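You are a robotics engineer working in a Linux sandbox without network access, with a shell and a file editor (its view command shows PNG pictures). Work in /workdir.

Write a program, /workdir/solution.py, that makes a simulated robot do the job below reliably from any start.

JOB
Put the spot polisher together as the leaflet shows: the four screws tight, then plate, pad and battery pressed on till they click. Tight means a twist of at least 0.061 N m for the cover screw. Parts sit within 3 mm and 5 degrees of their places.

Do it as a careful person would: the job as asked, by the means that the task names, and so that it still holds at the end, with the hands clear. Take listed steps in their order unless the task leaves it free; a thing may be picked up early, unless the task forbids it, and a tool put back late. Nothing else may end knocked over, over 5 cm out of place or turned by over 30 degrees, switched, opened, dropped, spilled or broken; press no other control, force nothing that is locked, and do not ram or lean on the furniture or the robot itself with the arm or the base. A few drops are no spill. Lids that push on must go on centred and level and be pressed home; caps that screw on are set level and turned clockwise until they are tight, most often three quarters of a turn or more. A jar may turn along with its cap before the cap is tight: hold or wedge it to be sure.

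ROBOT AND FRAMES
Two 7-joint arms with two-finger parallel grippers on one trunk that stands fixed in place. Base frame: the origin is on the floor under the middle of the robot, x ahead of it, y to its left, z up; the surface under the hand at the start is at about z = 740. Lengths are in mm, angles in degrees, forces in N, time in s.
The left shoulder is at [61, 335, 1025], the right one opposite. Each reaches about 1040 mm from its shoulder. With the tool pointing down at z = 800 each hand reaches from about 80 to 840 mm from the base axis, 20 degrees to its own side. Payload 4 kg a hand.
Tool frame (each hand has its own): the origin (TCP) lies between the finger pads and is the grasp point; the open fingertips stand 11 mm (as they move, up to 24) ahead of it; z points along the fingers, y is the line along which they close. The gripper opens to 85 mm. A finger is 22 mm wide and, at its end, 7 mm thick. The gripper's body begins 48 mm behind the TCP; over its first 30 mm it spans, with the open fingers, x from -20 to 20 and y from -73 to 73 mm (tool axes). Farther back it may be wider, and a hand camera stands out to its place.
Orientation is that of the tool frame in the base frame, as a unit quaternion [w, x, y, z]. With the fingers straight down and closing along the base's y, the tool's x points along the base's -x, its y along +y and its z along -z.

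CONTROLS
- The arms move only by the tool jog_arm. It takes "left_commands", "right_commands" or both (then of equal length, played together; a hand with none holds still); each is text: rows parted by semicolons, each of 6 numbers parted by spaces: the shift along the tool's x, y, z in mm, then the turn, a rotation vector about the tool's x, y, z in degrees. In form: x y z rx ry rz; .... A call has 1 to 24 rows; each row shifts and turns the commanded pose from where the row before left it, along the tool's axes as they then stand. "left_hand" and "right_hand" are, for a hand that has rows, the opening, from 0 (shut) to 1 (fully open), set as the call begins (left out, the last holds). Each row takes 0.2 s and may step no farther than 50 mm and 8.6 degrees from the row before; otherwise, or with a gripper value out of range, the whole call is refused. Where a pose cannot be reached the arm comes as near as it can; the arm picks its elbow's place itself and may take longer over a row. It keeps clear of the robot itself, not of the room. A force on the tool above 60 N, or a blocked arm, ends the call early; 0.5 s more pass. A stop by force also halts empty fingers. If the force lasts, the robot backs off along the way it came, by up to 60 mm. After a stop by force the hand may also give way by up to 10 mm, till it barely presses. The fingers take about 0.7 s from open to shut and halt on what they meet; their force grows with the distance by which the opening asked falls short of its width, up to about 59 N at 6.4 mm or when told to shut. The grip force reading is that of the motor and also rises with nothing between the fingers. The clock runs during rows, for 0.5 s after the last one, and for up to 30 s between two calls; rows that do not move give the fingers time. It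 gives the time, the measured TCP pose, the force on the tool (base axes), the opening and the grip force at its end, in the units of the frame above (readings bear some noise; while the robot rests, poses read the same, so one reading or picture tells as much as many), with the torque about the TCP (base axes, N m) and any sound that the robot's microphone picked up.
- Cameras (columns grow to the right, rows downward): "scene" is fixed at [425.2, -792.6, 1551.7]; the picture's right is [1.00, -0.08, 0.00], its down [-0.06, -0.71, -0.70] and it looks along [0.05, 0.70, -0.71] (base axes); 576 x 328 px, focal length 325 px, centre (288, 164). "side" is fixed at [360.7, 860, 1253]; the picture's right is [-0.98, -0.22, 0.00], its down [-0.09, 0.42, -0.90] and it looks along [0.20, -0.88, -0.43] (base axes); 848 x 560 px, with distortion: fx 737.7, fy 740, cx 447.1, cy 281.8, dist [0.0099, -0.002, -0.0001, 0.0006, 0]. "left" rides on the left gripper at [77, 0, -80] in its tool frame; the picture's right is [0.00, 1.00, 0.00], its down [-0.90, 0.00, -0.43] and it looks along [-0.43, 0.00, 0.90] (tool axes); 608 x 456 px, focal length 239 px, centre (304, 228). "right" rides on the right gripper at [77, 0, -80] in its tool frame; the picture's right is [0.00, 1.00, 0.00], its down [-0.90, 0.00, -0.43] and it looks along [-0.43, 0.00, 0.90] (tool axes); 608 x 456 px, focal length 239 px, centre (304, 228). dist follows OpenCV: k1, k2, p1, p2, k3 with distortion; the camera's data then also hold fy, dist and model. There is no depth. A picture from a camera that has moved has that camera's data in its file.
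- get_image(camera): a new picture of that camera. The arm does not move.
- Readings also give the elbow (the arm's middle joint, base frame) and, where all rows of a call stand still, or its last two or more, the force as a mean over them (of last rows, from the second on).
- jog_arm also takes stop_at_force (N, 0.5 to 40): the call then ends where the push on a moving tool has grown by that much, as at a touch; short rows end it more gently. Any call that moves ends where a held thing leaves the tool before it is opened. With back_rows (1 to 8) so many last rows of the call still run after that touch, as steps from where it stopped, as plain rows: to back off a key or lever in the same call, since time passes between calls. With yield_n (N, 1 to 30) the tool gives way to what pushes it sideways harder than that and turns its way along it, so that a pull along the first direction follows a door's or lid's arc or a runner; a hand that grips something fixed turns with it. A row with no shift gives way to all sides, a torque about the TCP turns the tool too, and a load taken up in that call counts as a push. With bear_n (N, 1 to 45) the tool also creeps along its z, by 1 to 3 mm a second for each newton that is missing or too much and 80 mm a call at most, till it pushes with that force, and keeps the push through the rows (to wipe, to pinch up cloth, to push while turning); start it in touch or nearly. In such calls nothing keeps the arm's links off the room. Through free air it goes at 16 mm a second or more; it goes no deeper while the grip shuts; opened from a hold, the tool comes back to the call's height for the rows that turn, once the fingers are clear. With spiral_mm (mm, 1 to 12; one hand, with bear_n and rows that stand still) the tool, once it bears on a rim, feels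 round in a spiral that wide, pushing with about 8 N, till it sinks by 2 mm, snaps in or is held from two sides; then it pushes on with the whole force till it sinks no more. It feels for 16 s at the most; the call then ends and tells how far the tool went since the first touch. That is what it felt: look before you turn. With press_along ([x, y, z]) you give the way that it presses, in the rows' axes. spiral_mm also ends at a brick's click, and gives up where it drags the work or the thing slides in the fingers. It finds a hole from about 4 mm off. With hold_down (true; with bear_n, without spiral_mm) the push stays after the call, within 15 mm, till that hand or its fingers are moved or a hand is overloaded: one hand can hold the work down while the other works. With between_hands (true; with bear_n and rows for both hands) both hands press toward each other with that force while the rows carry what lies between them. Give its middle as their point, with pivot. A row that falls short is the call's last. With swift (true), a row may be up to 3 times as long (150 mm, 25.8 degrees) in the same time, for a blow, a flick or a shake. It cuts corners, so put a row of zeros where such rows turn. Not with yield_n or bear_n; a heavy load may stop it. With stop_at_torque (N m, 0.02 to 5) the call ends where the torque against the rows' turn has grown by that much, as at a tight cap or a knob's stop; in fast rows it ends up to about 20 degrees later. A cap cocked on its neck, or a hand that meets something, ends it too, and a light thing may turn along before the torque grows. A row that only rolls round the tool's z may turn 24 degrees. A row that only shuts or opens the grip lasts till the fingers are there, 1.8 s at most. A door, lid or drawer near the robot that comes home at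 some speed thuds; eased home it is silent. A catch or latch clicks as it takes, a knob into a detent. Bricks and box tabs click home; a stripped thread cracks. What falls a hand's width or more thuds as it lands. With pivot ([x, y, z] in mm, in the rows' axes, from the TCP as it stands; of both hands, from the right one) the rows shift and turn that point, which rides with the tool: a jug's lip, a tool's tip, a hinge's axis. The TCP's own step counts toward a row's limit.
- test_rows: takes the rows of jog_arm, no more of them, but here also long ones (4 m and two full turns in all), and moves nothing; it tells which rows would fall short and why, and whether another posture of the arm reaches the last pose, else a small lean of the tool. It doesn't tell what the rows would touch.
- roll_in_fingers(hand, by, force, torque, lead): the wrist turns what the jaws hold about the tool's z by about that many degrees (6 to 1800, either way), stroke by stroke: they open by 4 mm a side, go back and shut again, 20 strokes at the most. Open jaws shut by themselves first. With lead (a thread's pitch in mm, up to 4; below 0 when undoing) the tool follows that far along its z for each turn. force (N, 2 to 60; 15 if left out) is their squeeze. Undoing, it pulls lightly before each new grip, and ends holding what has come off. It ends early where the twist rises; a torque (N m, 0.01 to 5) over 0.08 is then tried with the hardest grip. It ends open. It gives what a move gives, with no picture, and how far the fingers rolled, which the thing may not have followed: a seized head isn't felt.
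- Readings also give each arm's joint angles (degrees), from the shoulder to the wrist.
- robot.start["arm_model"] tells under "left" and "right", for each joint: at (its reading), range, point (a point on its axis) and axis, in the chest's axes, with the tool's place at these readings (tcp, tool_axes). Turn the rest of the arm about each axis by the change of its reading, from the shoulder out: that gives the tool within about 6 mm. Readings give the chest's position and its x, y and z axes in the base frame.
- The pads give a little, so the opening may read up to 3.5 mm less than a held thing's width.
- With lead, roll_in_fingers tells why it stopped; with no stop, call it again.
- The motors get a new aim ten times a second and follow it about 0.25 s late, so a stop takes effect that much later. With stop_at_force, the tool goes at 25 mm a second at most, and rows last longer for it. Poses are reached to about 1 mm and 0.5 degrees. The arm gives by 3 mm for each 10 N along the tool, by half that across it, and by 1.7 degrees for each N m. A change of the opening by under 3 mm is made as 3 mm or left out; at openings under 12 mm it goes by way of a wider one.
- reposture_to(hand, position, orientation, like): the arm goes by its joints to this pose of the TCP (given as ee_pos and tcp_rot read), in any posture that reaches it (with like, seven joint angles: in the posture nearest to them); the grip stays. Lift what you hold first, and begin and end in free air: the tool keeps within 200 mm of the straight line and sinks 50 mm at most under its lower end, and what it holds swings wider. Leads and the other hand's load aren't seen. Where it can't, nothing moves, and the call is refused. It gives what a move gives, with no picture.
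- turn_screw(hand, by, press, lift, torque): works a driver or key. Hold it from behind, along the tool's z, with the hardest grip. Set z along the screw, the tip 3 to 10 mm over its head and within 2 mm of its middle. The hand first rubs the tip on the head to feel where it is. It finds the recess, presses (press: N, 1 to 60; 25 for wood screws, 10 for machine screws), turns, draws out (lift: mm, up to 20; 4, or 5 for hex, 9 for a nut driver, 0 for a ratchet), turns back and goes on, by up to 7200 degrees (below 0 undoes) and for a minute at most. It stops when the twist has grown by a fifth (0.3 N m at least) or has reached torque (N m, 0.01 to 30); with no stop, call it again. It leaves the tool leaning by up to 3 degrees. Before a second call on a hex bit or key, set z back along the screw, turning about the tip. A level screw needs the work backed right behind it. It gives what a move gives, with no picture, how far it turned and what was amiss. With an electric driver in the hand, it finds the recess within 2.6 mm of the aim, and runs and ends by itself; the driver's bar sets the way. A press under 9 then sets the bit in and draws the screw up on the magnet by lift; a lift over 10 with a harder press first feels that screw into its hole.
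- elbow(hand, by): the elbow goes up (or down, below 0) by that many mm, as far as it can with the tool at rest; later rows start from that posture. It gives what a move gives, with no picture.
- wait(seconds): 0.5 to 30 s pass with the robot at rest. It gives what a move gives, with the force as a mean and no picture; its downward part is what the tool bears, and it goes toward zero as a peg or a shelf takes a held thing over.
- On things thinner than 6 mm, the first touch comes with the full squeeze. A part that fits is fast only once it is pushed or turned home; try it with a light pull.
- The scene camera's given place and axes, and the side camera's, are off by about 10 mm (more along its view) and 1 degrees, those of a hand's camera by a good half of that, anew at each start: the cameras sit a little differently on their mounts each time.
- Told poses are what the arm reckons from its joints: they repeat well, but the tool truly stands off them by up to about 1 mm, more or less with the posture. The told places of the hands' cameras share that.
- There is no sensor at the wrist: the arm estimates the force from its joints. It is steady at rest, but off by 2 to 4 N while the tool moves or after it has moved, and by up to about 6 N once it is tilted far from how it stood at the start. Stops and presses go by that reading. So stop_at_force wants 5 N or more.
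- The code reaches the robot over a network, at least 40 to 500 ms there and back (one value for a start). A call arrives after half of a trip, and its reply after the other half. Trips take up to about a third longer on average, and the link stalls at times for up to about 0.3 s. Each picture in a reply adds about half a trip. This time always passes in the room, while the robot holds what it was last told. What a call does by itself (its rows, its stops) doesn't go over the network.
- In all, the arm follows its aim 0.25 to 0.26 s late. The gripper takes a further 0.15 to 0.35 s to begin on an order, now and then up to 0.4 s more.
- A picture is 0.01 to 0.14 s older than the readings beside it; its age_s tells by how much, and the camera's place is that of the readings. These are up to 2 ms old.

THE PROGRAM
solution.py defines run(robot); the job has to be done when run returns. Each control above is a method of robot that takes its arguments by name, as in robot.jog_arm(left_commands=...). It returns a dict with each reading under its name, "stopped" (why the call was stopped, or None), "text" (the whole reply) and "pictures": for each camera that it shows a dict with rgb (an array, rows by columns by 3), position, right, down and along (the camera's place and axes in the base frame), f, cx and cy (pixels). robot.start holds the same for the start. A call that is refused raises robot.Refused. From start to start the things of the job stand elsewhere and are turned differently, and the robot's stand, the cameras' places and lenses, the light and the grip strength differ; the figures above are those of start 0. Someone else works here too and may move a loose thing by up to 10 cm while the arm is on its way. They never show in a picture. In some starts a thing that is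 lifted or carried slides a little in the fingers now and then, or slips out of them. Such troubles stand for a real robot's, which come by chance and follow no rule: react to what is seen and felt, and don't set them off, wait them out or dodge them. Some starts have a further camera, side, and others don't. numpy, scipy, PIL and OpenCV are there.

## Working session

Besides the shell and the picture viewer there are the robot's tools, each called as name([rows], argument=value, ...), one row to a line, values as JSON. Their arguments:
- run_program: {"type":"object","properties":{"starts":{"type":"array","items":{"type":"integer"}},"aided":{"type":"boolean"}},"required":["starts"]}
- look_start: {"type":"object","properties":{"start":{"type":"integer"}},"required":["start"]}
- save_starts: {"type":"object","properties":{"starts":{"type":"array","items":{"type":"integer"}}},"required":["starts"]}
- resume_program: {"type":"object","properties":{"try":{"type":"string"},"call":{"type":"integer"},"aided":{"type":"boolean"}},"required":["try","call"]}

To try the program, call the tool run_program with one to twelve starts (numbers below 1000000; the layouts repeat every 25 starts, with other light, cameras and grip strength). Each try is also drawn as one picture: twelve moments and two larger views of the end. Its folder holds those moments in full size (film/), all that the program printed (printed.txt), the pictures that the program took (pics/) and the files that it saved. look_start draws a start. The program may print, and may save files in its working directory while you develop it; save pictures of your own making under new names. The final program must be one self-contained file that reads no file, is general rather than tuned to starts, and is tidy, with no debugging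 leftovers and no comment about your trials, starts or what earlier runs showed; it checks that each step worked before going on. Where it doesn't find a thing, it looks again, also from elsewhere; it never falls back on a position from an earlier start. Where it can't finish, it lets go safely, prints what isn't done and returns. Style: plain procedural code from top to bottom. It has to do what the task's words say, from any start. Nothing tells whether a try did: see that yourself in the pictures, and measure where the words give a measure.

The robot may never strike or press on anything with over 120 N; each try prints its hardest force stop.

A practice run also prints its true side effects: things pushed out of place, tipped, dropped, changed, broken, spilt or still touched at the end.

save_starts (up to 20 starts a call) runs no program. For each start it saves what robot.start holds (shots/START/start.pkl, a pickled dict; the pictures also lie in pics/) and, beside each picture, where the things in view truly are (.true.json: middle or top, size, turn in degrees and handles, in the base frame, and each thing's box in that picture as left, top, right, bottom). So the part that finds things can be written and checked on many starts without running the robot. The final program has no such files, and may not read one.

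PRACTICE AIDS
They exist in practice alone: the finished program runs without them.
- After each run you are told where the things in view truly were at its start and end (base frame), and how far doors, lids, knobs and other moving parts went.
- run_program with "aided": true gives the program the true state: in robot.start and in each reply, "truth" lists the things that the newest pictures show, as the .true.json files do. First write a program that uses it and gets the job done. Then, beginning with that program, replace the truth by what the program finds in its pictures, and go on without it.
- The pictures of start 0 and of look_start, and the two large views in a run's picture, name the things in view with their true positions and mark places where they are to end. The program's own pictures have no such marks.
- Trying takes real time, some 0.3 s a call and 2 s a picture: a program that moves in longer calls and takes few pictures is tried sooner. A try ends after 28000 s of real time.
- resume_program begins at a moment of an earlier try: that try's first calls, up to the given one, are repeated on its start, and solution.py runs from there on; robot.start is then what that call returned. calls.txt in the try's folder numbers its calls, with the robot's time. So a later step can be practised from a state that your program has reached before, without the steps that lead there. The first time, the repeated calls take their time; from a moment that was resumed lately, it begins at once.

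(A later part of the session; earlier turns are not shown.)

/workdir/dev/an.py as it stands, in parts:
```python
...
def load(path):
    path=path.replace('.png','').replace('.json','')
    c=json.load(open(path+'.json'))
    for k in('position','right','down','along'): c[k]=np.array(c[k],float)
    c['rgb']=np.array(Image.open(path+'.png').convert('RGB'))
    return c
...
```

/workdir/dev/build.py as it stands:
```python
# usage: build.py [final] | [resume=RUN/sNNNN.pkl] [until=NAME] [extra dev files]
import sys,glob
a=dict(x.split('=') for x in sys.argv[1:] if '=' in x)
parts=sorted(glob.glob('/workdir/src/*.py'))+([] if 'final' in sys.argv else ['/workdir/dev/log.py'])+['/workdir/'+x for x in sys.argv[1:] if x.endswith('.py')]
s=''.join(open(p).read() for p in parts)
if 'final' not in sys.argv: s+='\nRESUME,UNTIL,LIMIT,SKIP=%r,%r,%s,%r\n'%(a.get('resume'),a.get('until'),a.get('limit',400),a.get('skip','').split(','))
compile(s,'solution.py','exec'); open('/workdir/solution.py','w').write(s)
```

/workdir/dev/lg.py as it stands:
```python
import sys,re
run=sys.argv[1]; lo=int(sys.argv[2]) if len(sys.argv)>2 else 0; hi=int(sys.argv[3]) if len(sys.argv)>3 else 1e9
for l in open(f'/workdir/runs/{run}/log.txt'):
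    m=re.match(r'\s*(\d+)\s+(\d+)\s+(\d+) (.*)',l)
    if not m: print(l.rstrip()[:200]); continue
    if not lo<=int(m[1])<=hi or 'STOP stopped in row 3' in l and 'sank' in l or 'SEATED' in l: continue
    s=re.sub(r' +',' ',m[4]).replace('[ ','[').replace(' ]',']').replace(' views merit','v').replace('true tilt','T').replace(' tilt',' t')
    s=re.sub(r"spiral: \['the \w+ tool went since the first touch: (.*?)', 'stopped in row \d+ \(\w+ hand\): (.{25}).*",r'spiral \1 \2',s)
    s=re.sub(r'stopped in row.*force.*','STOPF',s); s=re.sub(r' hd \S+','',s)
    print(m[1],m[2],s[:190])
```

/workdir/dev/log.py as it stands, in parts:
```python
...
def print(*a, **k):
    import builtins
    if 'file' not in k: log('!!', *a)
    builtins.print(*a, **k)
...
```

```bash
cd /workdir && python3 - <<'E'
import pickle,glob,re
for run in ['041_start138']:
  L=[]
  for f in sorted(glob.glob('/workdir/runs/%s/v*.pkl'%run)):
    d=pickle.load(open(f,'rb')); k=[(t['centre'],t['yaw'],t['tilt']) for t in d['truth'] if 'key' in t['name']]
    if k: L.append((f[-8:-4],d['hand'],k[0][0]))
  print(L[-12:], len(L))
E
python3 dev/lg.py 041_start138 815 880 | grep -v "press aim" | cut -c1-150; tail -22 runs/041_start138/jogs.txt | cut -c1-200
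```

```text
[('0008', 'left', [605.0, -245.0, 797.0]), ('0010', 'left', [605.0, -245.0, 797.0]), ('0012', 'left', [605.0, -245.0, 797.0]), ('0014', 'left', [605.0, -245.0, 797.0]), ('0016', 'left', [605.0, -245.0, 797.0]), ('0018', 'left', [605.0, -245.0, 797.0]), ('0021', 'right', [605.0, -245.0, 797.0]), ('0023', 'right', [605.0, -245.0, 797.0]), ('0025', 'right', [605.0, -245.0, 797.0]), ('0027', 'right', [605.0, -245.0, 797.0]), ('0029', 'right', [605.0, -245.0, 797.0]), ('0031', 'right', [605.0, -245.0, 797.0])] 12
819 1929  heard snap
826 1942  seen pad 3v 0.81 [580.4 190.3 889.1] t 0.3 yaw -30.0 | err [0.4 0.3 0.1] T 0 yaw 73.0 2s
826 1942 == mount battery
834 1955  seen battery 3v 0.63 [458.3 46.9 769.7] t 0.0 yaw 100.7 | err [0.3 -0.1 0.7] T 0 yaw -170.0 2s
834 1955  plan battery left w66 pitch0 lean0 x0.0 d-0.5 o85/78 c1.3 [580.1 -29.8 791.7] 0s
840 1967  took merit 0.79 w 68.0 g 46.3 short [0. 0. 0.] offset [-0.1 0.2 0.3]
842 1970  hold slid [0.2 0. 0.1] [-0. 0.4 0.] w 68.0 g 46.1 offset [-0.3 -0.3 0.1] [579.7 -30.5 834.7] t 0.4 yaw -180.0 | err [0.7 0.5 0.7] T 0 yaw -9
843 1972  lower from 14 high 0.3 [1. -0.3] F [3.2, -0.6, 3.5] 
855 1987  heard snap
865 2002  seen battery 3v 0.73 [579.9 -30.1 808.6] t 0.4 yaw -179.7 | err [-0.1 -0.1 -0.4] T 0 yaw -90.0 2s
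865 2002 == press battery
871 2012  seen battery 3v 0.62 [580.5 -30.4 808.7] t 0.6 yaw -0.1 | err [0.5 -0.4 -0.3] T 0 yaw -90.0 2s
871 2012 !! The spot polisher is assembled.
846 left 3 [-0.2 -0.2  3.   0.   0.   0. ] {} aim0 [579.6 -29.7 834.1] -> [580.8 -30.2 837.5] F [2.6, -0.5, 9.0] w 68.0 47.0 J [ 54.  60.  48.  59. -42.  76. -12.] 
847 left 3 [-0.3 -0.2  3.   0.   0.   0. ] {} aim0 [579.4 -29.5 831.1] -> [580.8 -29.8 832.6] F [2.8, 0.1, 7.3] w 68.0 47.4 J [ 54.  61.  48.  60. -43.  75. -11.] 
848 left 3 [-0.3  0.   3.   0.   0.   0. ] {} aim0 [579.1 -29.3 828.1] -> [580.6 -29.9 832.6] F [2.1, 1.7, 12.7] w 68.0 46.6 J [ 54.  61.  48.  60. -42.  75. -12.] 
849 left 3 [-0.2 -0.2  3.   0.   0.   0. ] {} aim0 [578.7 -29.3 825.1] -> [580.6 -29.8 832.4] F [2.2, 1.4, 14.7] w 68.0 46.9 J [ 54.  61.  48.  60. -43.  75. -11.] 
850 left 3 [-0.3 -0.1  3.   0.   0.   0. ] {} aim0 [578.5 -29.1 822.1] -> [580.5 -29.9 832.2] F [0.9, 1.8, 19.4] w 68.0 46.4 J [ 54.  61.  48.  60. -43.  75. -11.] 
851 left 3 [-0.3 -0.2  3.   0.   0.   0. ] {} aim0 [578.2 -29.  819.1] -> [580.5 -29.9 830.9] F [1.8, 1.9, 21.5] w 68.0 47.1 J [ 54.  61.  48.  60. -43.  74. -11.] 
852 left 3 [-0.3 -0.2  3.   0.   0.   0. ] {} aim0 [577.9 -28.8 816.1] -> [580.5 -29.9 830.9] F [0.7, 2.5, 24.7] w 68.0 47.2 J [ 54.  61.  48.  60. -43.  74. -11.] 
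853 left 3 [-0.4 -0.3  3.   0.   0.   0. ] {} aim0 [577.6 -28.5 813.1] -> [580.4 -29.8 830.9] F [-0.4, 2.2, 29.0] w 68.0 46.4 J [ 54.  60.  48.  61. -43.  74. -11.] 
854 left 3 [-0.4 -0.2  3.   0.   0.   0. ] {} aim0 [577.2 -28.2 810.1] -> [580.3 -29.8 830.8] F [-0.6, 2.9, 32.6] w 68.0 46.8 J [ 54.  60.  48.  61. -43.  74. -11.] 
855 left 3 [-0.4 -0.3  3.   0.   0.   0. ] {} aim0 [576.8 -28.  807.1] -> [580.7 -29.9 825.9] F [1.5, 3.1, 28.8] w 68.0 46.8 J [ 54.  61.  48.  61. -43.  73. -11.] 
856 left 4 [  3.5   2.1 -22.8   0.    0.    0. ] {} aim0 [576.4 -27.6 804.1] -> [580.9 -29.9 825.7] F [5.3, 0.2, -1.1] w 68.0 46.6 J [ 54.  61.  49.  60. -43.  74. -11.] 
857 left 1 [0. 0. 0. 0. 0. 0.] {'left_hand': 0.9235294117647059} aim0 [580.  -29.8 826.9] -> [580.3 -29.9 827.1] F [1.8, 0.6, 1.2] w 79.2 0.1 J [ 54.  61.  49.  60. -43.  75. -11.] 
858 left 5 [  0.   0. -35.   0.   0.   0.] {} aim0 [580.  -29.8 826.9] -> [580.2 -29.8 862.8] F [2.0, 0.7, 0.2] w 79.2 0.1 J [ 53.  59.  49.  57. -42.  79. -12.] 
859 left 1 [-0.   0.  -1.8  0.   0.   0. ] {} aim0 [580.2 -29.8 862.3] -> [580.1 -29.9 864.7] F [2.6, 0.6, 0.5] w 79.2 0.1 J [ 53.  59.  49.  57. -42.  79. -13.] 
860 left 8 [  2.5 -64.2 -12.7   0.1   0.4  30.1] {'left_hand': 1.0} aim0 [580.2 -29.8 864.2] -> [595.7  32.7 876.4] F [2.3, 1.2, 0.9] w 85.3 0.0 J [ 48.  54.  44.  63. -36.  76.  22.] 
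862 left 14 [-121.8   35.2    1.7    7.2   12.4  -60. ] {'left_hand': 1.0} aim0 [595.7  33.4 876.3] -> [467.    3.4 859.9] F [1.6, -0.2, 0.8] w 85.3 0.1 J [ 84.  53.  68.  94. -42.  58. -39.] 
864 left 9 [ -2.4 123.1  -0.3  -7.6   0.   29. ] {'left_hand': 1.0} aim0 [467.1   3.1 860. ] -> [ 502.5 -115.3  859.5] F [1.8, 1.6, 2.1] w 85.3 0.1 J [ 78.  56.  57.  76. -41.  59. -21.] 
866 left 5 [26.   2.6 -5.9  0.   0.   0. ] {'left_hand': 1.0} aim0 [ 502.8 -115.8  859.3] -> [ 526.7 -119.   871.8] F [1.1, 0.7, 1.3] w 85.3 0.0 J [ 74.  57.  57.  70. -41.  62. -22.] 
868 left 10 [  22.  -180.2   -8.1   -3.8  -14.3   30. ] {'left_hand': 1.0} aim0 [ 526.5 -118.6  871.5] -> [585.3  54.8 888.9] F [2.1, 0.8, 1.4] w 85.3 0.0 J [ 48.  51.  46.  68. -35.  75.  25.] 
870 left 15 [-37.6  75.2  31.  -14.3  24.8  60. ] {'left_hand': 1.0} aim0 [585.9  54.9 889.3] -> [500.4  39.  861.1] F [2.4, 0.5, 1.0] w 85.3 0.1 J [ 27.  37.  14. 102. -55.  48. 114.] 
872 left 21 [-274.8 -221.4 -255.4   21.   -14.7 -110. ] {'left_hand': 1.0} aim0 [500.1  38.4 861.6] -> [380.1 500.5 998.7] F [2.1, 0.8, 1.2] w 85.3 0.1 J [ 23.  17.  66. 106. -17.  68.  28.] 
873 right 5 [-0.  -0.4 -2.   0.   0.   0. ] {'right_hand': 1.0} aim0 [ 379.9 -500.4  998. ] -> [ 380.1 -500.4 1000.2] F [-1.0, -0.9, -2.0] w 85.3 0.2 J [-15.  10.  16. 104.  -3.  66.  12.] 
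```

```bash
cd /workdir && cp -r src tmp/src_run41 && python3 dev/build.py final && cp solution.py tmp/final_run41.py && python3 dev/build.py limit=900 skip=run_down,tighten
```

```text
(no output)
```

run_program(starts=[145,148,133,135,140,142,143,144], aided=true)

```text
start 145: the program ran to its end; ended at 1070 s after 505 calls; force stops 1, the hardest at 60 N; side effects: none; picture: runs/042_start145/film.png
truly, at the start (base frame, mm): small red bearing middle [615.0, 278.0, 746.0], turned -152.0 degrees; spindle gear middle [445.0, 2.0, 780.0], turned -113.0 degrees; gear cover middle [382.0, 410.0, 751.0], turned 159.0 degrees; large blue bearing middle [575.0, 448.0, 747.0], turned 109.0 degrees; spindle spacer middle [652.0, 410.0, 744.0], turned -28.0 degrees; brass counterweight middle [697.0, 152.0, 746.0], turned -4.0 degrees; head shroud middle [843.0, 449.0, 761.0], turned -125.0 degrees; cover screw middle [685.0, 7.0, 743.0], turned -50.0 degrees; cover screw middle [515.0, -138.0, 743.0], turned -82.0 degrees; cover screw middle [732.0, 58.0, 743.0], turned -69.0 degrees; cover screw middle [495.0, -385.0, 743.0], turned -172.0 degrees; backing plate middle [798.0, 40.0, 755.0], turned 19.0 degrees; spot pad middle [467.0, 191.0, 751.0], turned -81.0 degrees; slim battery pack middle [786.0, -88.0, 769.0], turned 174.0 degrees; tee hex key middle [605.0, -245.0, 797.0], turned -90.0 degrees
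truly, at the end (base frame, mm): small red bearing middle [580.0, 190.0, 788.0], turned 15.0 degrees; spindle gear middle [580.0, 190.0, 825.0], turned -90.0 degrees; gear cover middle [580.0, 190.0, 814.0], turned -180.0 degrees; large blue bearing middle [580.0, 190.0, 825.0], turned 98.0 degrees; spindle spacer middle [580.0, 190.0, 837.0], turned -97.0 degrees; brass counterweight middle [580.0, 186.0, 847.0], turned -89.0 degrees; head shroud middle [580.0, 191.0, 830.0], turned 142.0 degrees; cover screw middle [553.0, 163.0, 807.0], turned -138.0 degrees; cover screw middle [553.0, 217.0, 807.0], turned -122.0 degrees; cover screw middle [607.0, 217.0, 807.0], turned 69.0 degrees; cover screw middle [607.0, 163.0, 807.0], turned -72.0 degrees; backing plate middle [580.0, 190.0, 869.0], turned 57.0 degrees; spot pad middle [580.0, 190.0, 889.0], turned -68.0 degrees; slim battery pack middle [580.0, -30.0, 809.0], turned -90.0 degrees; tee hex key middle [605.0, -245.0, 797.0], turned -90.0 degrees
the fingers did not close on the screw 3 as they should; trying again
The spot polisher is assembled.

start 148: the program ran to its end; ended at 1513 s after 659 calls; force stops 0; side effects: none; picture: runs/042_start148/film.png
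truly, at the start (base frame, mm): small red bearing middle [753.0, 314.0, 746.0], turned -66.0 degrees; spindle gear middle [655.0, -270.0, 780.0], turned -16.0 degrees; gear cover middle [523.0, 486.0, 751.0], turned -176.0 degrees; large blue bearing middle [416.0, 241.0, 747.0], turned 125.0 degrees; spindle spacer middle [488.0, 315.0, 744.0], turned 60.0 degrees; brass counterweight middle [679.0, 399.0, 746.0], turned 103.0 degrees; head shroud middle [778.0, 243.0, 761.0], turned -5.0 degrees; cover screw middle [774.0, -252.0, 743.0], turned -22.0 degrees; cover screw middle [478.0, -88.0, 743.0], turned 12.0 degrees; cover screw middle [493.0, -235.0, 743.0], turned 107.0 degrees; cover screw middle [556.0, -297.0, 743.0], turned 105.0 degrees; backing plate middle [454.0, 129.0, 755.0], turned -135.0 degrees; spot pad middle [730.0, 123.0, 751.0], turned -101.0 degrees; slim battery pack middle [786.0, -100.0, 769.0], turned 2.0 degrees; tee hex key middle [605.0, -245.0, 797.0], turned -90.0 degrees
truly, at the end (base frame, mm): small red bearing middle [580.0, 190.0, 788.0], turned -79.0 degrees; spindle gear middle [580.0, 190.0, 825.0], turned 51.0 degrees; gear cover middle [580.0, 190.0, 814.0], turned -90.0 degrees; large blue bearing middle [580.0, 190.0, 825.0], turned 83.0 degrees; spindle spacer middle [580.0, 190.0, 837.0], turned 122.0 degrees; brass counterweight middle [580.0, 185.0, 847.0], turned -88.0 degrees; head shroud middle [579.0, 190.0, 830.0], turned -18.0 degrees; cover screw middle [607.0, 163.0, 807.0], turned -131.0 degrees; cover screw middle [607.0, 217.0, 807.0], turned -80.0 degrees; cover screw middle [553.0, 217.0, 807.0], turned 101.0 degrees; cover screw middle [553.0, 163.0, 807.0], turned -158.0 degrees; backing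 plate middle [580.0, 190.0, 869.0], turned -82.0 degrees; spot pad middle [580.0, 190.0, 889.0], turned -90.0 degrees; slim battery pack middle [580.0, -30.0, 809.0], turned 90.0 degrees; tee hex key middle [605.0, -245.0, 797.0], turned -90.0 degrees
the left arm was stopped: stopped in row 1 (left hand): the arm was blocked (hand on something outside); the commanded pose is now the measured one; trying again
The spot polisher is assembled.

start 133: the program ran to its end; ended at 1200 s after 568 calls; force stops 0; side effects: none; picture: runs/042_start133/film.png
truly, at the start (base frame, mm): small red bearing middle [471.0, 46.0, 746.0], turned 76.0 degrees; spindle gear middle [664.0, 28.0, 776.0], turned 29.0 degrees; gear cover middle [599.0, 338.0, 751.0], turned 70.0 degrees; large blue bearing middle [389.0, 8.0, 747.0], turned -158.0 degrees; spindle spacer middle [485.0, 108.0, 744.0], turned 14.0 degrees; brass counterweight middle [387.0, 70.0, 746.0], turned -108.0 degrees; head shroud middle [696.0, 309.0, 761.0], turned 9.0 degrees; cover screw middle [505.0, -237.0, 743.0], turned -15.0 degrees; cover screw middle [690.0, 50.0, 743.0], turned -13.0 degrees; cover screw middle [635.0, -197.0, 743.0], turned 49.0 degrees; cover screw middle [652.0, -290.0, 743.0], turned -23.0 degrees; backing plate middle [681.0, -73.0, 755.0], turned 56.0 degrees; spot pad middle [457.0, -36.0, 751.0], turned 31.0 degrees; slim battery pack middle [755.0, -392.0, 769.0], turned 28.0 degrees; tee hex key middle [605.0, -295.0, 797.0], turned -90.0 degrees
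truly, at the end (base frame, mm): small red bearing middle [580.0, 141.0, 788.0], turned 37.0 degrees; spindle gear middle [580.0, 140.0, 825.0], turned -57.0 degrees; gear cover middle [580.0, 140.0, 814.0], turned 90.0 degrees; large blue bearing middle [580.0, 140.0, 825.0], turned -125.0 degrees; spindle spacer middle [580.0, 140.0, 836.0], turned 39.0 degrees; brass counterweight middle [580.0, 136.0, 847.0], turned -91.0 degrees; head shroud middle [580.0, 140.0, 830.0], turned 118.0 degrees; cover screw middle [553.0, 113.0, 807.0], turned -57.0 degrees; cover screw middle [607.0, 167.0, 807.0], turned 83.0 degrees; cover screw middle [607.0, 113.0, 807.0], turned 131.0 degrees; cover screw middle [553.0, 167.0, 807.0], turned 167.0 degrees; backing plate middle [580.0, 140.0, 869.0], turned 69.0 degrees; spot pad middle [580.0, 140.0, 889.0], turned 45.0 degrees; slim battery pack middle [580.0, -80.0, 809.0], turned 90.0 degrees; tee hex key middle [604.0, -296.0, 797.0], turned -87.0 degrees
the blue bearing is no longer where it was; trying again
The spot polisher is assembled.

start 135: the program ran to its end; ended at 1241 s after 532 calls; force stops 0; side effects: none; picture: runs/042_start135/film.png
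truly, at the start (base frame, mm): small red bearing middle [728.0, 43.0, 746.0], turned -36.0 degrees; spindle gear middle [692.0, -58.0, 754.0], turned -69.0 degrees; gear cover middle [691.0, 289.0, 751.0], turned 97.0 degrees; large blue bearing middle [594.0, 250.0, 747.0], turned 57.0 degrees; spindle spacer middle [617.0, 365.0, 744.0], turned -6.0 degrees; brass counterweight middle [690.0, 121.0, 746.0], turned 162.0 degrees; head shroud middle [795.0, 30.0, 761.0], turned 164.0 degrees; cover screw middle [479.0, -176.0, 743.0], turned -85.0 degrees; cover screw middle [462.0, -281.0, 743.0], turned 80.0 degrees; cover screw middle [421.0, -484.0, 743.0], turned -75.0 degrees; backing plate middle [469.0, -19.0, 755.0], turned 60.0 degrees; spot pad middle [707.0, -153.0, 751.0], turned 55.0 degrees; slim battery pack middle [832.0, -307.0, 769.0], turned -150.0 degrees; tee hex key middle [605.0, -395.0, 797.0], turned -90.0 degrees
truly, at the end (base frame, mm): small red bearing middle [580.0, 40.0, 788.0], turned 57.0 degrees; spindle gear middle [580.0, 40.0, 825.0], turned -134.0 degrees; gear cover middle [580.0, 40.0, 814.0], turned 0.0 degrees; large blue bearing middle [580.0, 40.0, 825.0], turned 17.0 degrees; spindle spacer middle [580.0, 40.0, 836.0], turned -150.0 degrees; brass counterweight middle [580.0, 36.0, 847.0], turned -91.0 degrees; head shroud middle [580.0, 40.0, 830.0], turned -131.0 degrees; cover screw middle [607.0, 67.0, 807.0], turned 47.0 degrees; cover screw middle [607.0, 13.0, 807.0], turned 70.0 degrees; cover screw middle [553.0, 13.0, 807.0], turned -109.0 degrees; cover screw middle [553.0, 67.0, 807.0], turned 155.0 degrees; backing plate middle [580.0, 40.0, 869.0], turned 44.0 degrees; spot pad middle [580.0, 40.0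, 889.0], turned 98.0 degrees; slim battery pack middle [580.0, -180.0, 809.0], turned -90.0 degrees; tee hex key middle [605.0, -395.0, 797.0], turned -90.0 degrees
The spot polisher is assembled.

start 140: the program ran to its end; ended at 1151 s after 521 calls; force stops 0; side effects: none; picture: runs/042_start140/film.png
truly, at the start (base frame, mm): small red bearing middle [465.0, 121.0, 746.0], turned -177.0 degrees; spindle gear middle [492.0, -100.0, 780.0], turned -178.0 degrees; gear cover middle [578.0, 374.0, 751.0], turned -110.0 degrees; large blue bearing middle [868.0, 387.0, 747.0], turned 65.0 degrees; spindle spacer middle [760.0, 141.0, 744.0], turned 111.0 degrees; brass counterweight middle [736.0, 3.0, 746.0], turned -78.0 degrees; head shroud middle [793.0, 346.0, 761.0], turned -78.0 degrees; cover screw middle [704.0, 82.0, 743.0], turned 146.0 degrees; cover screw middle [845.0, -169.0, 743.0], turned -67.0 degrees; cover screw middle [769.0, -364.0, 743.0], turned -26.0 degrees; cover screw middle [523.0, -185.0, 743.0], turned -87.0 degrees; backing plate middle [719.0, 253.0, 755.0], turned -148.0 degrees; spot pad middle [487.0, 35.0, 751.0], turned 100.0 degrees; slim battery pack middle [483.0, -257.0, 769.0], turned 128.0 degrees; tee hex key middle [655.0, -295.0, 797.0], turned -90.0 degrees
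truly, at the end (base frame, mm): small red bearing middle [631.0, 140.0, 788.0], turned 150.0 degrees; spindle gear middle [631.0, 140.0, 825.0], turned -137.0 degrees; gear cover middle [630.0, 140.0, 814.0], turned 180.0 degrees; large blue bearing middle [631.0, 140.0, 825.0], turned 11.0 degrees; spindle spacer middle [631.0, 140.0, 837.0], turned 64.0 degrees; brass counterweight middle [631.0, 135.0, 847.0], turned -91.0 degrees; head shroud middle [630.0, 140.0, 830.0], turned -104.0 degrees; cover screw middle [657.0, 167.0, 807.0], turned 73.0 degrees; cover screw middle [603.0, 113.0, 807.0], turned -41.0 degrees; cover screw middle [657.0, 113.0, 807.0], turned -108.0 degrees; cover screw middle [603.0, 167.0, 807.0], turned 162.0 degrees; backing plate middle [631.0, 140.0, 869.0], turned -132.0 degrees; spot pad middle [631.0, 140.0, 889.0], turned -60.0 degrees; slim battery pack middle [630.0, -80.0, 809.0], turned 90.0 degrees; tee hex key middle [655.0, -295.0, 797.0], turned -90.0 degrees
The spot polisher is assembled.

start 142: the program ran to its end; ended at 1628 s after 604 calls; force stops 0; side effects: none; picture: runs/042_start142/film.png
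truly, at the start (base frame, mm): small red bearing middle [450.0, 175.0, 746.0], turned -123.0 degrees; spindle gear middle [860.0, -106.0, 754.0], turned 106.0 degrees; gear cover middle [743.0, 415.0, 751.0], turned 54.0 degrees; large blue bearing middle [464.0, 128.0, 747.0], turned 19.0 degrees; spindle spacer middle [704.0, 296.0, 744.0], turned -123.0 degrees; brass counterweight middle [832.0, 214.0, 746.0], turned 96.0 degrees; head shroud middle [528.0, 63.0, 761.0], turned -101.0 degrees; cover screw middle [866.0, -3.0, 743.0], turned 16.0 degrees; cover screw middle [671.0, -343.0, 743.0], turned -135.0 degrees; cover screw middle [587.0, -340.0, 743.0], turned -60.0 degrees; cover screw middle [884.0, -173.0, 743.0], turned -109.0 degrees; backing plate middle [769.0, -5.0, 755.0], turned -15.0 degrees; spot pad middle [460.0, -201.0, 751.0], turned 64.0 degrees; slim battery pack middle [447.0, -11.0, 769.0], turned 80.0 degrees; tee hex key middle [655.0, -245.0, 797.0], turned -90.0 degrees
truly, at the end (base frame, mm): small red bearing middle [630.0, 190.0, 788.0], turned -113.0 degrees; spindle gear middle [630.0, 190.0, 825.0], turned 12.0 degrees; gear cover middle [630.0, 190.0, 814.0], turned 90.0 degrees; large blue bearing middle [630.0, 190.0, 825.0], turned 43.0 degrees; brass counterweight middle [630.0, 185.0, 847.0], turned -89.0 degrees; head shroud middle [631.0, 190.0, 830.0], turned 107.0 degrees; cover screw middle [603.0, 217.0, 807.0], turned 107.0 degrees; cover screw middle [657.0, 163.0, 807.0], turned -95.0 degrees; cover screw middle [657.0, 217.0, 807.0], turned 108.0 degrees; cover screw middle [603.0, 163.0, 807.0], turned -73.0 degrees; backing plate middle [630.0, 190.0, 869.0], turned -30.0 degrees; spot pad middle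 [630.0, 190.0, 889.0], turned -180.0 degrees; slim battery pack middle [630.0, -31.0, 809.0], turned 90.0 degrees; tee hex key middle [655.0, -245.0, 797.0], turned -90.0 degrees
The spot polisher is assembled.

start 143: the program ran to its end; ended at 970 s after 353 calls; force stops 0; side effects: none; picture: runs/042_start143/film.png
truly, at the start (base frame, mm): small red bearing middle [771.0, 197.0, 746.0], turned -176.0 degrees; spindle gear middle [711.0, -75.0, 780.0], turned 105.0 degrees; gear cover middle [767.0, 123.0, 751.0], turned 15.0 degrees; large blue bearing middle [530.0, 435.0, 747.0], turned -31.0 degrees; spindle spacer middle [638.0, 312.0, 744.0], turned 39.0 degrees; brass counterweight middle [616.0, 207.0, 746.0], turned -47.0 degrees; head shroud middle [497.0, 115.0, 761.0], turned -167.0 degrees; cover screw middle [442.0, -216.0, 743.0], turned -175.0 degrees; cover screw middle [520.0, -236.0, 743.0], turned 99.0 degrees; cover screw middle [519.0, -162.0, 743.0], turned -157.0 degrees; cover screw middle [756.0, -141.0, 743.0], turned 141.0 degrees; backing plate middle [506.0, -96.0, 755.0], turned 139.0 degrees; spot pad middle [855.0, -307.0, 751.0], turned -17.0 degrees; slim battery pack middle [701.0, -322.0, 769.0], turned 90.0 degrees; tee hex key middle [655.0, -345.0, 797.0], turned -90.0 degrees
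truly, at the end (base frame, mm): small red bearing middle [629.0, 89.0, 792.0], turned -154.0 degrees; spindle gear middle [711.0, -75.0, 780.0], turned 105.0 degrees; gear cover middle [767.0, 123.0, 751.0], turned 15.0 degrees; large blue bearing middle [530.0, 435.0, 747.0], turned -31.0 degrees; spindle spacer middle [638.0, 312.0, 744.0], turned 39.0 degrees; brass counterweight middle [616.0, 207.0, 746.0], turned -47.0 degrees; head shroud middle [497.0, 115.0, 761.0], turned -167.0 degrees; cover screw middle [442.0, -216.0, 743.0], turned -175.0 degrees; cover screw middle [520.0, -236.0, 743.0], turned 99.0 degrees; cover screw middle [519.0, -162.0, 743.0], turned -157.0 degrees; cover screw middle [756.0, -141.0, 743.0], turned 141.0 degrees; backing plate middle [506.0, -96.0, 755.0], turned 139.0 degrees; spot pad middle [855.0, -307.0, 751.0], turned -17.0 degrees; slim battery pack middle [701.0, -322.0, 769.0], turned 90.0 degrees; tee hex key middle [655.0, -345.0, 797.0], turned -90.0 degrees
the red bearing is no longer where it was; trying again
the red bearing slipped out; trying again
the fingers met something on their way to the red bearing; trying again
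the fingers met something on their way to the red bearing; trying again
the fingers met something on their way to the red bearing; trying again
the fingers met something on their way to the red bearing; trying again
the fingers met something on their way to the red bearing; trying again
Stopped: dev timeout. Not done: mount red bearing, mount spindle, mount cover, mount screw 1, mount screw 2, mount screw 3, mount screw 4, mount blue bearing, mount spacer, mount counterweight, mount shroud, mount plate, press plate, mount pad, press pad, mount battery, press battery.

start 144: the program ran to its end; ended at 1181 s after 520 calls; force stops 0; side effects: none; picture: runs/042_start144/film.png
truly, at the start (base frame, mm): small red bearing middle [466.0, -214.0, 746.0], turned 135.0 degrees; spindle gear middle [643.0, -319.0, 780.0], turned 106.0 degrees; gear cover middle [559.0, 137.0, 751.0], turned 86.0 degrees; large blue bearing middle [808.0, 190.0, 747.0], turned -51.0 degrees; spindle spacer middle [749.0, -256.0, 744.0], turned 76.0 degrees; brass counterweight middle [479.0, 66.0, 746.0], turned 58.0 degrees; head shroud middle [721.0, 109.0, 761.0], turned 18.0 degrees; cover screw middle [480.0, -408.0, 743.0], turned -129.0 degrees; cover screw middle [698.0, -182.0, 743.0], turned -83.0 degrees; cover screw middle [513.0, -246.0, 743.0], turned -116.0 degrees; cover screw middle [798.0, -301.0, 743.0], turned 50.0 degrees; backing plate middle [699.0, -63.0, 755.0], turned -37.0 degrees; spot pad middle [384.0, -250.0, 751.0], turned 67.0 degrees; slim battery pack middle [797.0, -460.0, 770.0], turned -178.0 degrees; tee hex key middle [605.0, -495.0, 797.0], turned -90.0 degrees
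truly, at the end (base frame, mm): small red bearing middle [580.0, -60.0, 788.0], turned 99.0 degrees; spindle gear middle [580.0, -60.0, 825.0], turned -164.0 degrees; gear cover middle [580.0, -60.0, 814.0], turned 90.0 degrees; large blue bearing middle [580.0, -60.0, 825.0], turned -66.0 degrees; spindle spacer middle [580.0, -60.0, 837.0], turned -105.0 degrees; brass counterweight middle [580.0, -64.0, 847.0], turned -91.0 degrees; head shroud middle [581.0, -61.0, 830.0], turned 160.0 degrees; cover screw middle [607.0, -33.0, 807.0], turned 139.0 degrees; cover screw middle [607.0, -87.0, 807.0], turned -42.0 degrees; cover screw middle [553.0, -33.0, 807.0], turned 105.0 degrees; cover screw middle [553.0, -87.0, 807.0], turned -65.0 degrees; backing plate middle [580.0, -60.0, 869.0], turned -165.0 degrees; spot pad middle [580.0, -60.0, 889.0], turned -72.0 degrees; slim battery pack middle [580.0, -280.0, 809.0], turned 90.0 degrees; tee hex key middle [605.0, -495.0, 797.0], turned -90.0 degrees
The spot polisher is assembled.
```

```bash
cd /workdir; for s in 145 148 133 135 140 142 143 144; do echo == $s; grep "!!\|STOP \|REACH\|Traceback\|shoved\|CLAMP" runs/042_start$s/log.txt | cut -c1-130; done
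```

```text
== 145
 101  239  545       STOP stopped in row 3 (left hand): it sank and bears again, or is held from two sides; the commanded pose is 
 201  446  959   plan screw 3 left CLAMP w8 pitch84 lean0 x12.9 d2.4 o14/20 c15.9 [445.4  10.1 743.7] 40s
 206  486 1002       STOP stopped in row 1 (left hand): the force on the tool passed its limit at 60 N (the readings are from afte
 208  489 1006 !! the fingers did not close on the screw 3 as they should; trying again
 503 1063 2056 !! The spot polisher is assembled.
== 148
  47  131  376       STOP stopped in row 3 (left hand): it sank and bears again, or is held from two sides; the commanded pose is 
  50  135  382       STOP stopped in row 1 (left hand): the arm was blocked (hand on something outside); the commanded pose is now
  50  135  382 !! the left arm was stopped: stopped in row 1 (left hand): the arm was blocked (hand on something outside); the com
  81  212  520       STOP stopped in row 3 (right hand): it sank and bears again, or is held from two sides; the commanded pose is
 657 1505 2908 !! The spot polisher is assembled.
== 133
 218  510 1008   shoved right [ 639.7 -224.   766.5] [ 651.4 -180.5  766.5] [ 651.2 -180.4  796.7]
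 322  755 1488 !! the blue bearing is no longer where it was; trying again
 493 1073 2015       STOP stopped in row 1 (left hand): the held thing left the tool; the commanded pose is now the measured one
 494 1073 2016       STOP stopped in row 1 (left hand): the held thing left the tool; the commanded pose is now the measured one
 566 1193 2231 !! The spot polisher is assembled.
== 135
  67  205  526       STOP stopped in row 3 (left hand): it sank and bears again, or is held from two sides; the commanded pose is 
 198  537 1158   shoved right [ 758.8 -273.6  766.2] [ 770.5 -230.1  766.2] [ 770.6 -229.8  796.5]
 530 1234 2280 !! The spot polisher is assembled.
== 140
 519 1144 2164 !! The spot polisher is assembled.
== 142
 148  454 1001       STOP stopped in row 3 (left hand): it sank and bears again, or is held from two sides; the commanded pose is 
 579 1578 2876       STOP stopped in row 3 (left hand): it sank and bears again, or is held from two sides; the commanded pose is 
 602 1619 2936 !! The spot polisher is assembled.
== 143
  59  190  516 !! the red bearing is no longer where it was; trying again
  84  253  613       STOP stopped in row 18 (left hand): the held thing left the tool; the commanded pose is now the measured one
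  84  253  613 !! the red bearing slipped out; trying again
 165  451  990 !! the fingers met something on their way to the red bearing; trying again
 179  508 1192 !! the fingers met something on their way to the red bearing; trying again
 193  563 1357 !! the fingers met something on their way to the red bearing; trying again
 207  625 1537 !! the fingers met something on their way to the red bearing; trying again
 294  842 1906 !! the fingers met something on their way to the red bearing; trying again
 350  962 2065 !! Stopped: dev timeout. Not done: mount red bearing, mount spindle, mount cover, mount screw 1, mount screw 2, mou
== 144
 518 1175 2240 !! The spot polisher is assembled.
```

```bash
cd /workdir; python3 dev/lg.py 042_start143 | cut -c1-190
```

```text
0 0 == look_over table
28 58 stock table 740.3 H [630.4 90. 740.3] missing [] 0.84 0.82 0.64 0.81 0.77 0.73 0.81 0.76 0.71 0.81 0.74 0.74 0.72 0.70 137s
28 58 == mount red bearing
37 106  seen red bearing 3v 0.78 [771.3 197.6 745.9] t 0.0 yaw -57.4 | err [0.3 0.6 -0.1] T 0 yaw -176.0 5s
37 106  plan red bearing left STAGE w19 pitch10 lean10 x-0.3 d2.9 o39/31 c7.9 [440. 0. 740.8] 68s
42 147  took merit 0.88 w 18.4 g 52.2 short [-0. 0. -0.] offset [0.4 1.1 -0.4]
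45 156  lower from 12 high -0.8 [0.1 -0.4] F [0.1, -0.1, 0.7] 
56 174  seen red bearing 3v 0.74 [439.4 -1.4 745.8] t 0.0 yaw -154.4 | err [0.4 -0.4 -0.2] T 0 yaw -180.0 2s
56 174  plan red bearing left w19 pitch0 lean0 x0.0 d0.4 o39/25 c5.0 [630.4 90. 785.8] 14s
59 190 !! the red bearing is no longer where it was; trying again
68 207  seen red bearing 3v 0.76 [377.1 75.9 746.2] t 0.0 yaw 3.0 | err [0.1 -1.1 0.2] T 0 yaw -179.0 1s
77 223  seen red bearing 3v 0.77 [377.2 75.9 745.9] t 0.0 yaw 3.0 | err [0.2 -1.1 -0.1] T 0 yaw -179.0 2s
77 223  plan red bearing left w19 pitch0 lean0 x0.0 d0.4 o39/25 c5.5 [630.4 90. 785.8] 12s
83 249  took merit 0.72 w 18.9 g 51.6 short [0. 0. -0.] offset [0. 0. 0.]
84 253  STOP stopped in row 18 (left hand): the held thing left the tool; the commanded pose is now the measured one
84 253 !! the red bearing slipped out; trying again
93 268  seen red bearing 3v 0.43 [629.9 89.5 793.] t 72.4 yaw 99.9 | err [0.9 0.5 1.] T 76 yaw -154.0 6s
119 321 stock table 740.3 H [630.4 90. 740.3] missing ['red bearing'] 7s
126 338 stock table 740.3 H [630.4 90. 740.3] missing ['red bearing'] 2s
135 358 stock table 740.3 H [630.4 90. 740.3] missing ['red bearing'] 2s
143 374 stock table 740.3 H [630.4 90. 740.3] missing ['red bearing'] 2s
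151 394 stock table 740.3 H [630.4 90. 740.3] missing [] 0.51 3s
160 410  seen red bearing 3v 0.47 [630. 89.5 792.9] t 74.9 yaw 1.4 | err [1. 0.5 0.9] T 76 yaw -154.0 3s
160 410  no plan
160 410  plan red bearing left STAGE w19 pitch-50 lean25 x-3.8 d-0.0 o25/31 c14.4 [442. -0. 744.1] 49s
165 451 !! the fingers met something on their way to the red bearing; trying again
174 467  seen red bearing 3v 0.46 [630.2 89.3 792.5] t 75.2 yaw -97.3 | err [1.2 0.3 0.5] T 76 yaw -154.0 3s
174 467  no plan
174 467  plan red bearing left STAGE w19 pitch70 lean5 x-1.5 d1.5 o25/31 c14.4 [441.7 1. 744.1] 97s
179 508 !! the fingers met something on their way to the red bearing; trying again
188 524  seen red bearing 3v 0.48 [630. 89.5 792.9] t 74.6 yaw -98.7 | err [1. 0.5 0.9] T 76 yaw -154.0 6s
188 524  no plan
188 524  plan red bearing left STAGE w19 pitch-80 lean5 x1.6 d1.7 o25/31 c15.1 [440. -3.8 746.9] 32s
193 563 !! the fingers met something on their way to the red bearing; trying again
202 578  seen red bearing 3v 0.48 [630. 89.2 792.5] t 76.0 yaw -98.8 | err [1. 0.2 0.5] T 76 yaw -154.0 5s
202 578  no plan
202 578  plan red bearing right STAGE w19 pitch80 lean4 x-1.6 d1.7 o25/31 c15.2 [439. 1.7 744.1] 32s
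207 625 !! the fingers met something on their way to the red bearing; trying again
216 644  seen red bearing 3v 0.44 [630.1 89.5 792.7] t 75.0 yaw -98.4 | err [1.1 0.5 0.7] T 76 yaw -154.0 3s
242 696 stock table 740.3 H [630.4 90. 740.3] missing ['red bearing'] 3s
249 713 stock table 740.3 H [630.4 90. 740.3] missing ['red bearing'] 1s
258 732 stock table 740.3 H [630.4 90. 740.3] missing ['red bearing'] 1s
266 748 stock table 740.3 H [630.4 90. 740.3] missing ['red bearing'] 2s
274 767 stock table 740.3 H [630.4 90. 740.3] missing ['red bearing'] 2s
281 781 stock table 740.3 H [630.4 90. 740.3] missing [] 0.51 3s
289 796  seen red bearing 3v 0.50 [630. 89.5 793.] t 75.3 yaw -1.4 | err [1. 0.5 1.] T 76 yaw -154.0 3s
289 796  no plan
289 796  plan red bearing right STAGE w19 pitch-80 lean5 x1.6 d1.7 o25/31 c15.4 [443.3 -1.9 746.9] 32s
294 842 !! the fingers met something on their way to the red bearing; trying again
303 861  seen red bearing 3v 0.45 [630. 89.3 793.] t 74.2 yaw -98.2 | err [1. 0.3 1.] T 76 yaw -154.0 3s
329 914 stock table 740.3 H [630.4 90. 740.3] missing ['red bearing'] 3s
336 930 stock table 740.3 H [630.4 90. 740.3] missing ['red bearing'] 1s
345 950 stock table 740.3 H [630.4 90. 740.3] missing ['red bearing'] 1s
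350 962 !! Stopped: dev timeout. Not done: mount red bearing, mount spindle, mount cover, mount screw 1, mount screw 2, mount screw 3, mount screw 4, mount blue bearing, mount spacer, mount 
```

```bash
cd /workdir && python3 dev/lg.py 042_start145 190 222 | cut -c1-170; awk '$1>=202 && $1<=208' runs/042_start145/jogs.txt | cut -c1-230; echo; python3 dev/lg.py 042_start148 36 66 | cut -c1-190; awk '$1>=44 && $1<=52' runs/042_start148/jogs.txt | cut -c1-250
```

```text
192 430  seen screw 2 3v 0.55 [553.8 163.3 807.3] t 1.0 yaw -119.9 | err [0.8 0.3 0.3] T 0 yaw -138.0 4s
192 430 == mount screw 3
201 446  seen screw 3 3v 0.69 [516.5 -136.8 744.4] t 84.0 yaw 33.3 | err [1.5 1.2 1.4] T 83 yaw -82.0 3s
201 446  plan screw 3 left CLAMP w8 pitch84 lean0 x12.9 d2.4 o14/20 c15.9 [445.4 10.1 743.7] 40s
205 484  touch planned -0.0 found [0.1 -0.2 -0.5] F [-1.0, 1.0, 1.6] offset [0.7 0.1 0.2]
206 486  STOP STOPF
208 489 !! the fingers did not close on the screw 3 as they should; trying again
217 505  seen screw 3 3v 0.74 [507.6 -123. 744.2] t 84.0 yaw 136.7 | err [1.6 1. 1.2] T 83 yaw -18.0 3s
217 505  plan screw 3 left w8 pitch-50 lean34 x-8.5 d2.0 o20/20 c10.8 [553.7 217.5 802.8] 68s
222 549  touch planned 0.0 found [-0.3 0.2 0.] F [0.2, 3.9, 2.0] offset [0.8 0.6 -0.7]
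202 right 16 [-161.6  286.1 -212.3    0.     0.    80. ] {} aim0 [ 416.1 -145.2  787.7] -> [ 381.2 -499.6 1000.1] F [0.1, 0.9, -0.5] w 85.1 0.0 J [ 15.  13.  52. 105. -11.  67.  21.] 
203 left 23 [-147.   635.5  198.8    0.     0.   -10. ] {'left_hand': 0.16659291096857487} aim0 [ 380.   500.2 1000.1] -> [ 512.9 -139.3  802.7] F [-0.7, 0.0, -0.3] w 14.3 0.0 J [ 53.  60.  17.  54. -16.  68. -68.] 
205 left 7 [-0.7 -0.3 35.8  0.   0.  -0.1] {'stop_at_force': 9.0} aim0 [ 513.1 -139.1  802.1] -> [ 512.4 -139.4  765.8] F [-1.0, 1.0, 1.6] w 14.3 0.1 J [ 53.  63.  17.  55. -17.  64. -67.] 
206 left 1 [0. 0. 0. 0. 0. 0.] {'left_hand': 0.0} aim0 [ 512.4 -139.2  766.3] -> [ 512.5 -139.4  766.1] F [-0.6, -0.6, 0.5] w 0.0 44.1 J [ 53.  63.  17.  55. -17.  64. -67.] stopped in row 1 (left hand): the force on the tool pass
207 left 1 [0. 0. 0. 0. 0. 0.] {'left_hand': 0.16659291096857487} aim0 [ 512.5 -139.4  766.1] -> [ 512.8 -140.2  768. ] F [-0.9, 0.5, 2.3] w 14.1 0.1 J [ 53.  63.  17.  55. -17.  64. -67.] 
208 left 5 [  0.   0. -35.   0.   0.   0.] {} aim0 [ 512.5 -139.4  766.1] -> [ 512.5 -139.9  802.3] F [0.1, -0.2, -1.7] w 14.1 0.0 J [ 53.  60.  17.  54. -16.  68. -68.] 

37 94  seen red bearing 3v 0.64 [752.8 314.7 746.2] t 0.0 yaw -166.2 | err [-0.2 0.7 0.2] T 0 yaw -66.0 4s
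37 94  plan red bearing left w19 pitch0 lean0 x0.0 d0.4 o39/25 c5.4 [580. 189.7 786.1] 20s
43 116  took merit 0.52 w 18.9 g 50.5 short [0. 0. -0.] offset [0.1 0.3 -0.2]
45 119  hold slid [0. -0.1 -0.] [-0. -0. -0.] w 18.9 g 50.8 offset [0.1 0.2 0.7] [579.6 189.6 813.6] t 0.0 yaw -180.0 | err [-0.4 0.6 1.6] T 0 yaw -80.0
46 122  lower from 21 high 3.1 [0.4 0.4] F [-1.0, 1.5, 4.8] 
47 131  spiral [-1.5, 0.2, -4.6] it sank and bears again, 
50 135  STOP stopped in row 1 (left hand): the arm was blocked (hand on something outside); the commanded pose is now the measured one
50 135 !! the left arm was stopped: stopped in row 1 (left hand): the arm was blocked (hand on something outside); the commanded pose is now the measured one; trying again
59 148  seen red bearing 3v 0.61 [580.3 189.9 788.2] t 2.8 yaw -180.0 | err [0.3 -0.1 0.2] T 0 yaw -74.0 2s
59 148 == mount spindle
66 163  seen spindle 3v 0.61 [654.9 -271. 780.2] t 0.0 yaw -4.9 | err [-0.1 -1. 0.2] T 0 yaw -16.0 2s
66 163  plan spindle right w10 pitch10 lean10 x-1.0 d8.6 o30/22 c1.7 [580. 189.7 785.6] 2s
44 left 16 [-111.8  181.3  -41.9    0.     0.    13.8] {} aim0 [753.1 314.8 795. ] -> [579.4 189.6 836.3] F [-0.4, 0.8, -1.0] w 18.9 50.8 J [ 24.  43.  16.  84. -13.  54.  25.] 
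46 left 5 [ 0.2 -0.3 21.5  0.   0.   0. ] {'stop_at_force': 9.0} aim0 [579.6 189.5 837.3] -> [580.3 190.  818.9] F [-1.0, 1.5, 4.8] w 18.9 50.8 J [ 24.  45.  15.  85. -14.  52.  26.] 
47 left 3 [0. 0. 0. 0. 0. 0.] {'bear_n': 8, 'spiral_mm': 3, 'press_along': [-0.0006428815222151787, 0.00021086013384792062, 0.999999771120651]} aim0 [579.9 189.7 815.8] -> [578.5 190.2 814.4] F [0.3, -0.8, 0.3] w 18.9 50.1 J [ 24.  44.  15.  87. -13.
48 left 1 [0. 0. 0. 0. 0. 0.] {'left_hand': 0.29411764705882354} aim0 [578.5 190.2 814.4] -> [579.  190.8 814.6] F [1.4, 0.9, -0.1] w 22.8 0.0 J [ 24.  44.  15.  88. -13.  49.  25.] 
49 left 5 [  0.   0. -35.   0.   0.   0.] {} aim0 [578.5 190.2 814.4] -> [578.9 190.  814.5] F [23.5, -7.3, -39.4] w 23.1 0.0 J [ 24.  45.  15.  86. -13.  50.  25.] 
50 left 1 [  0.2  -0.4 -42.4   0.    0.    0. ] {} aim0 [578.9 190.  814.5] -> [579.3 189.7 816.6] F [4.9, 1.2, -2.7] w 24.8 0.0 J [ 24.  45.  14.  84. -11.  53.  24.] stopped in row 1 (left hand): the arm was blocked (hand on something o
51 left 1 [ -0.8  -0.5 -40.4   0.    0.    0. ] {} aim0 [579.3 189.7 816.6] -> [577.6 190.  854.6] F [1.3, 1.4, -3.1] w 25.6 0.0 J [ 24.  42.  15.  82. -10.  59.  23.] 
52 left 12 [ 16.8  75.7  20.1  -1.2   0.6 -60.8] {'left_hand': 1.0} aim0 [579.3 189.7 857. ] -> [590.1 109.3 835. ] F [0.7, 1.6, -1.5] w 85.2 0.0 J [ 38.  50.  30.  75. -25.  62. -36.] 
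```

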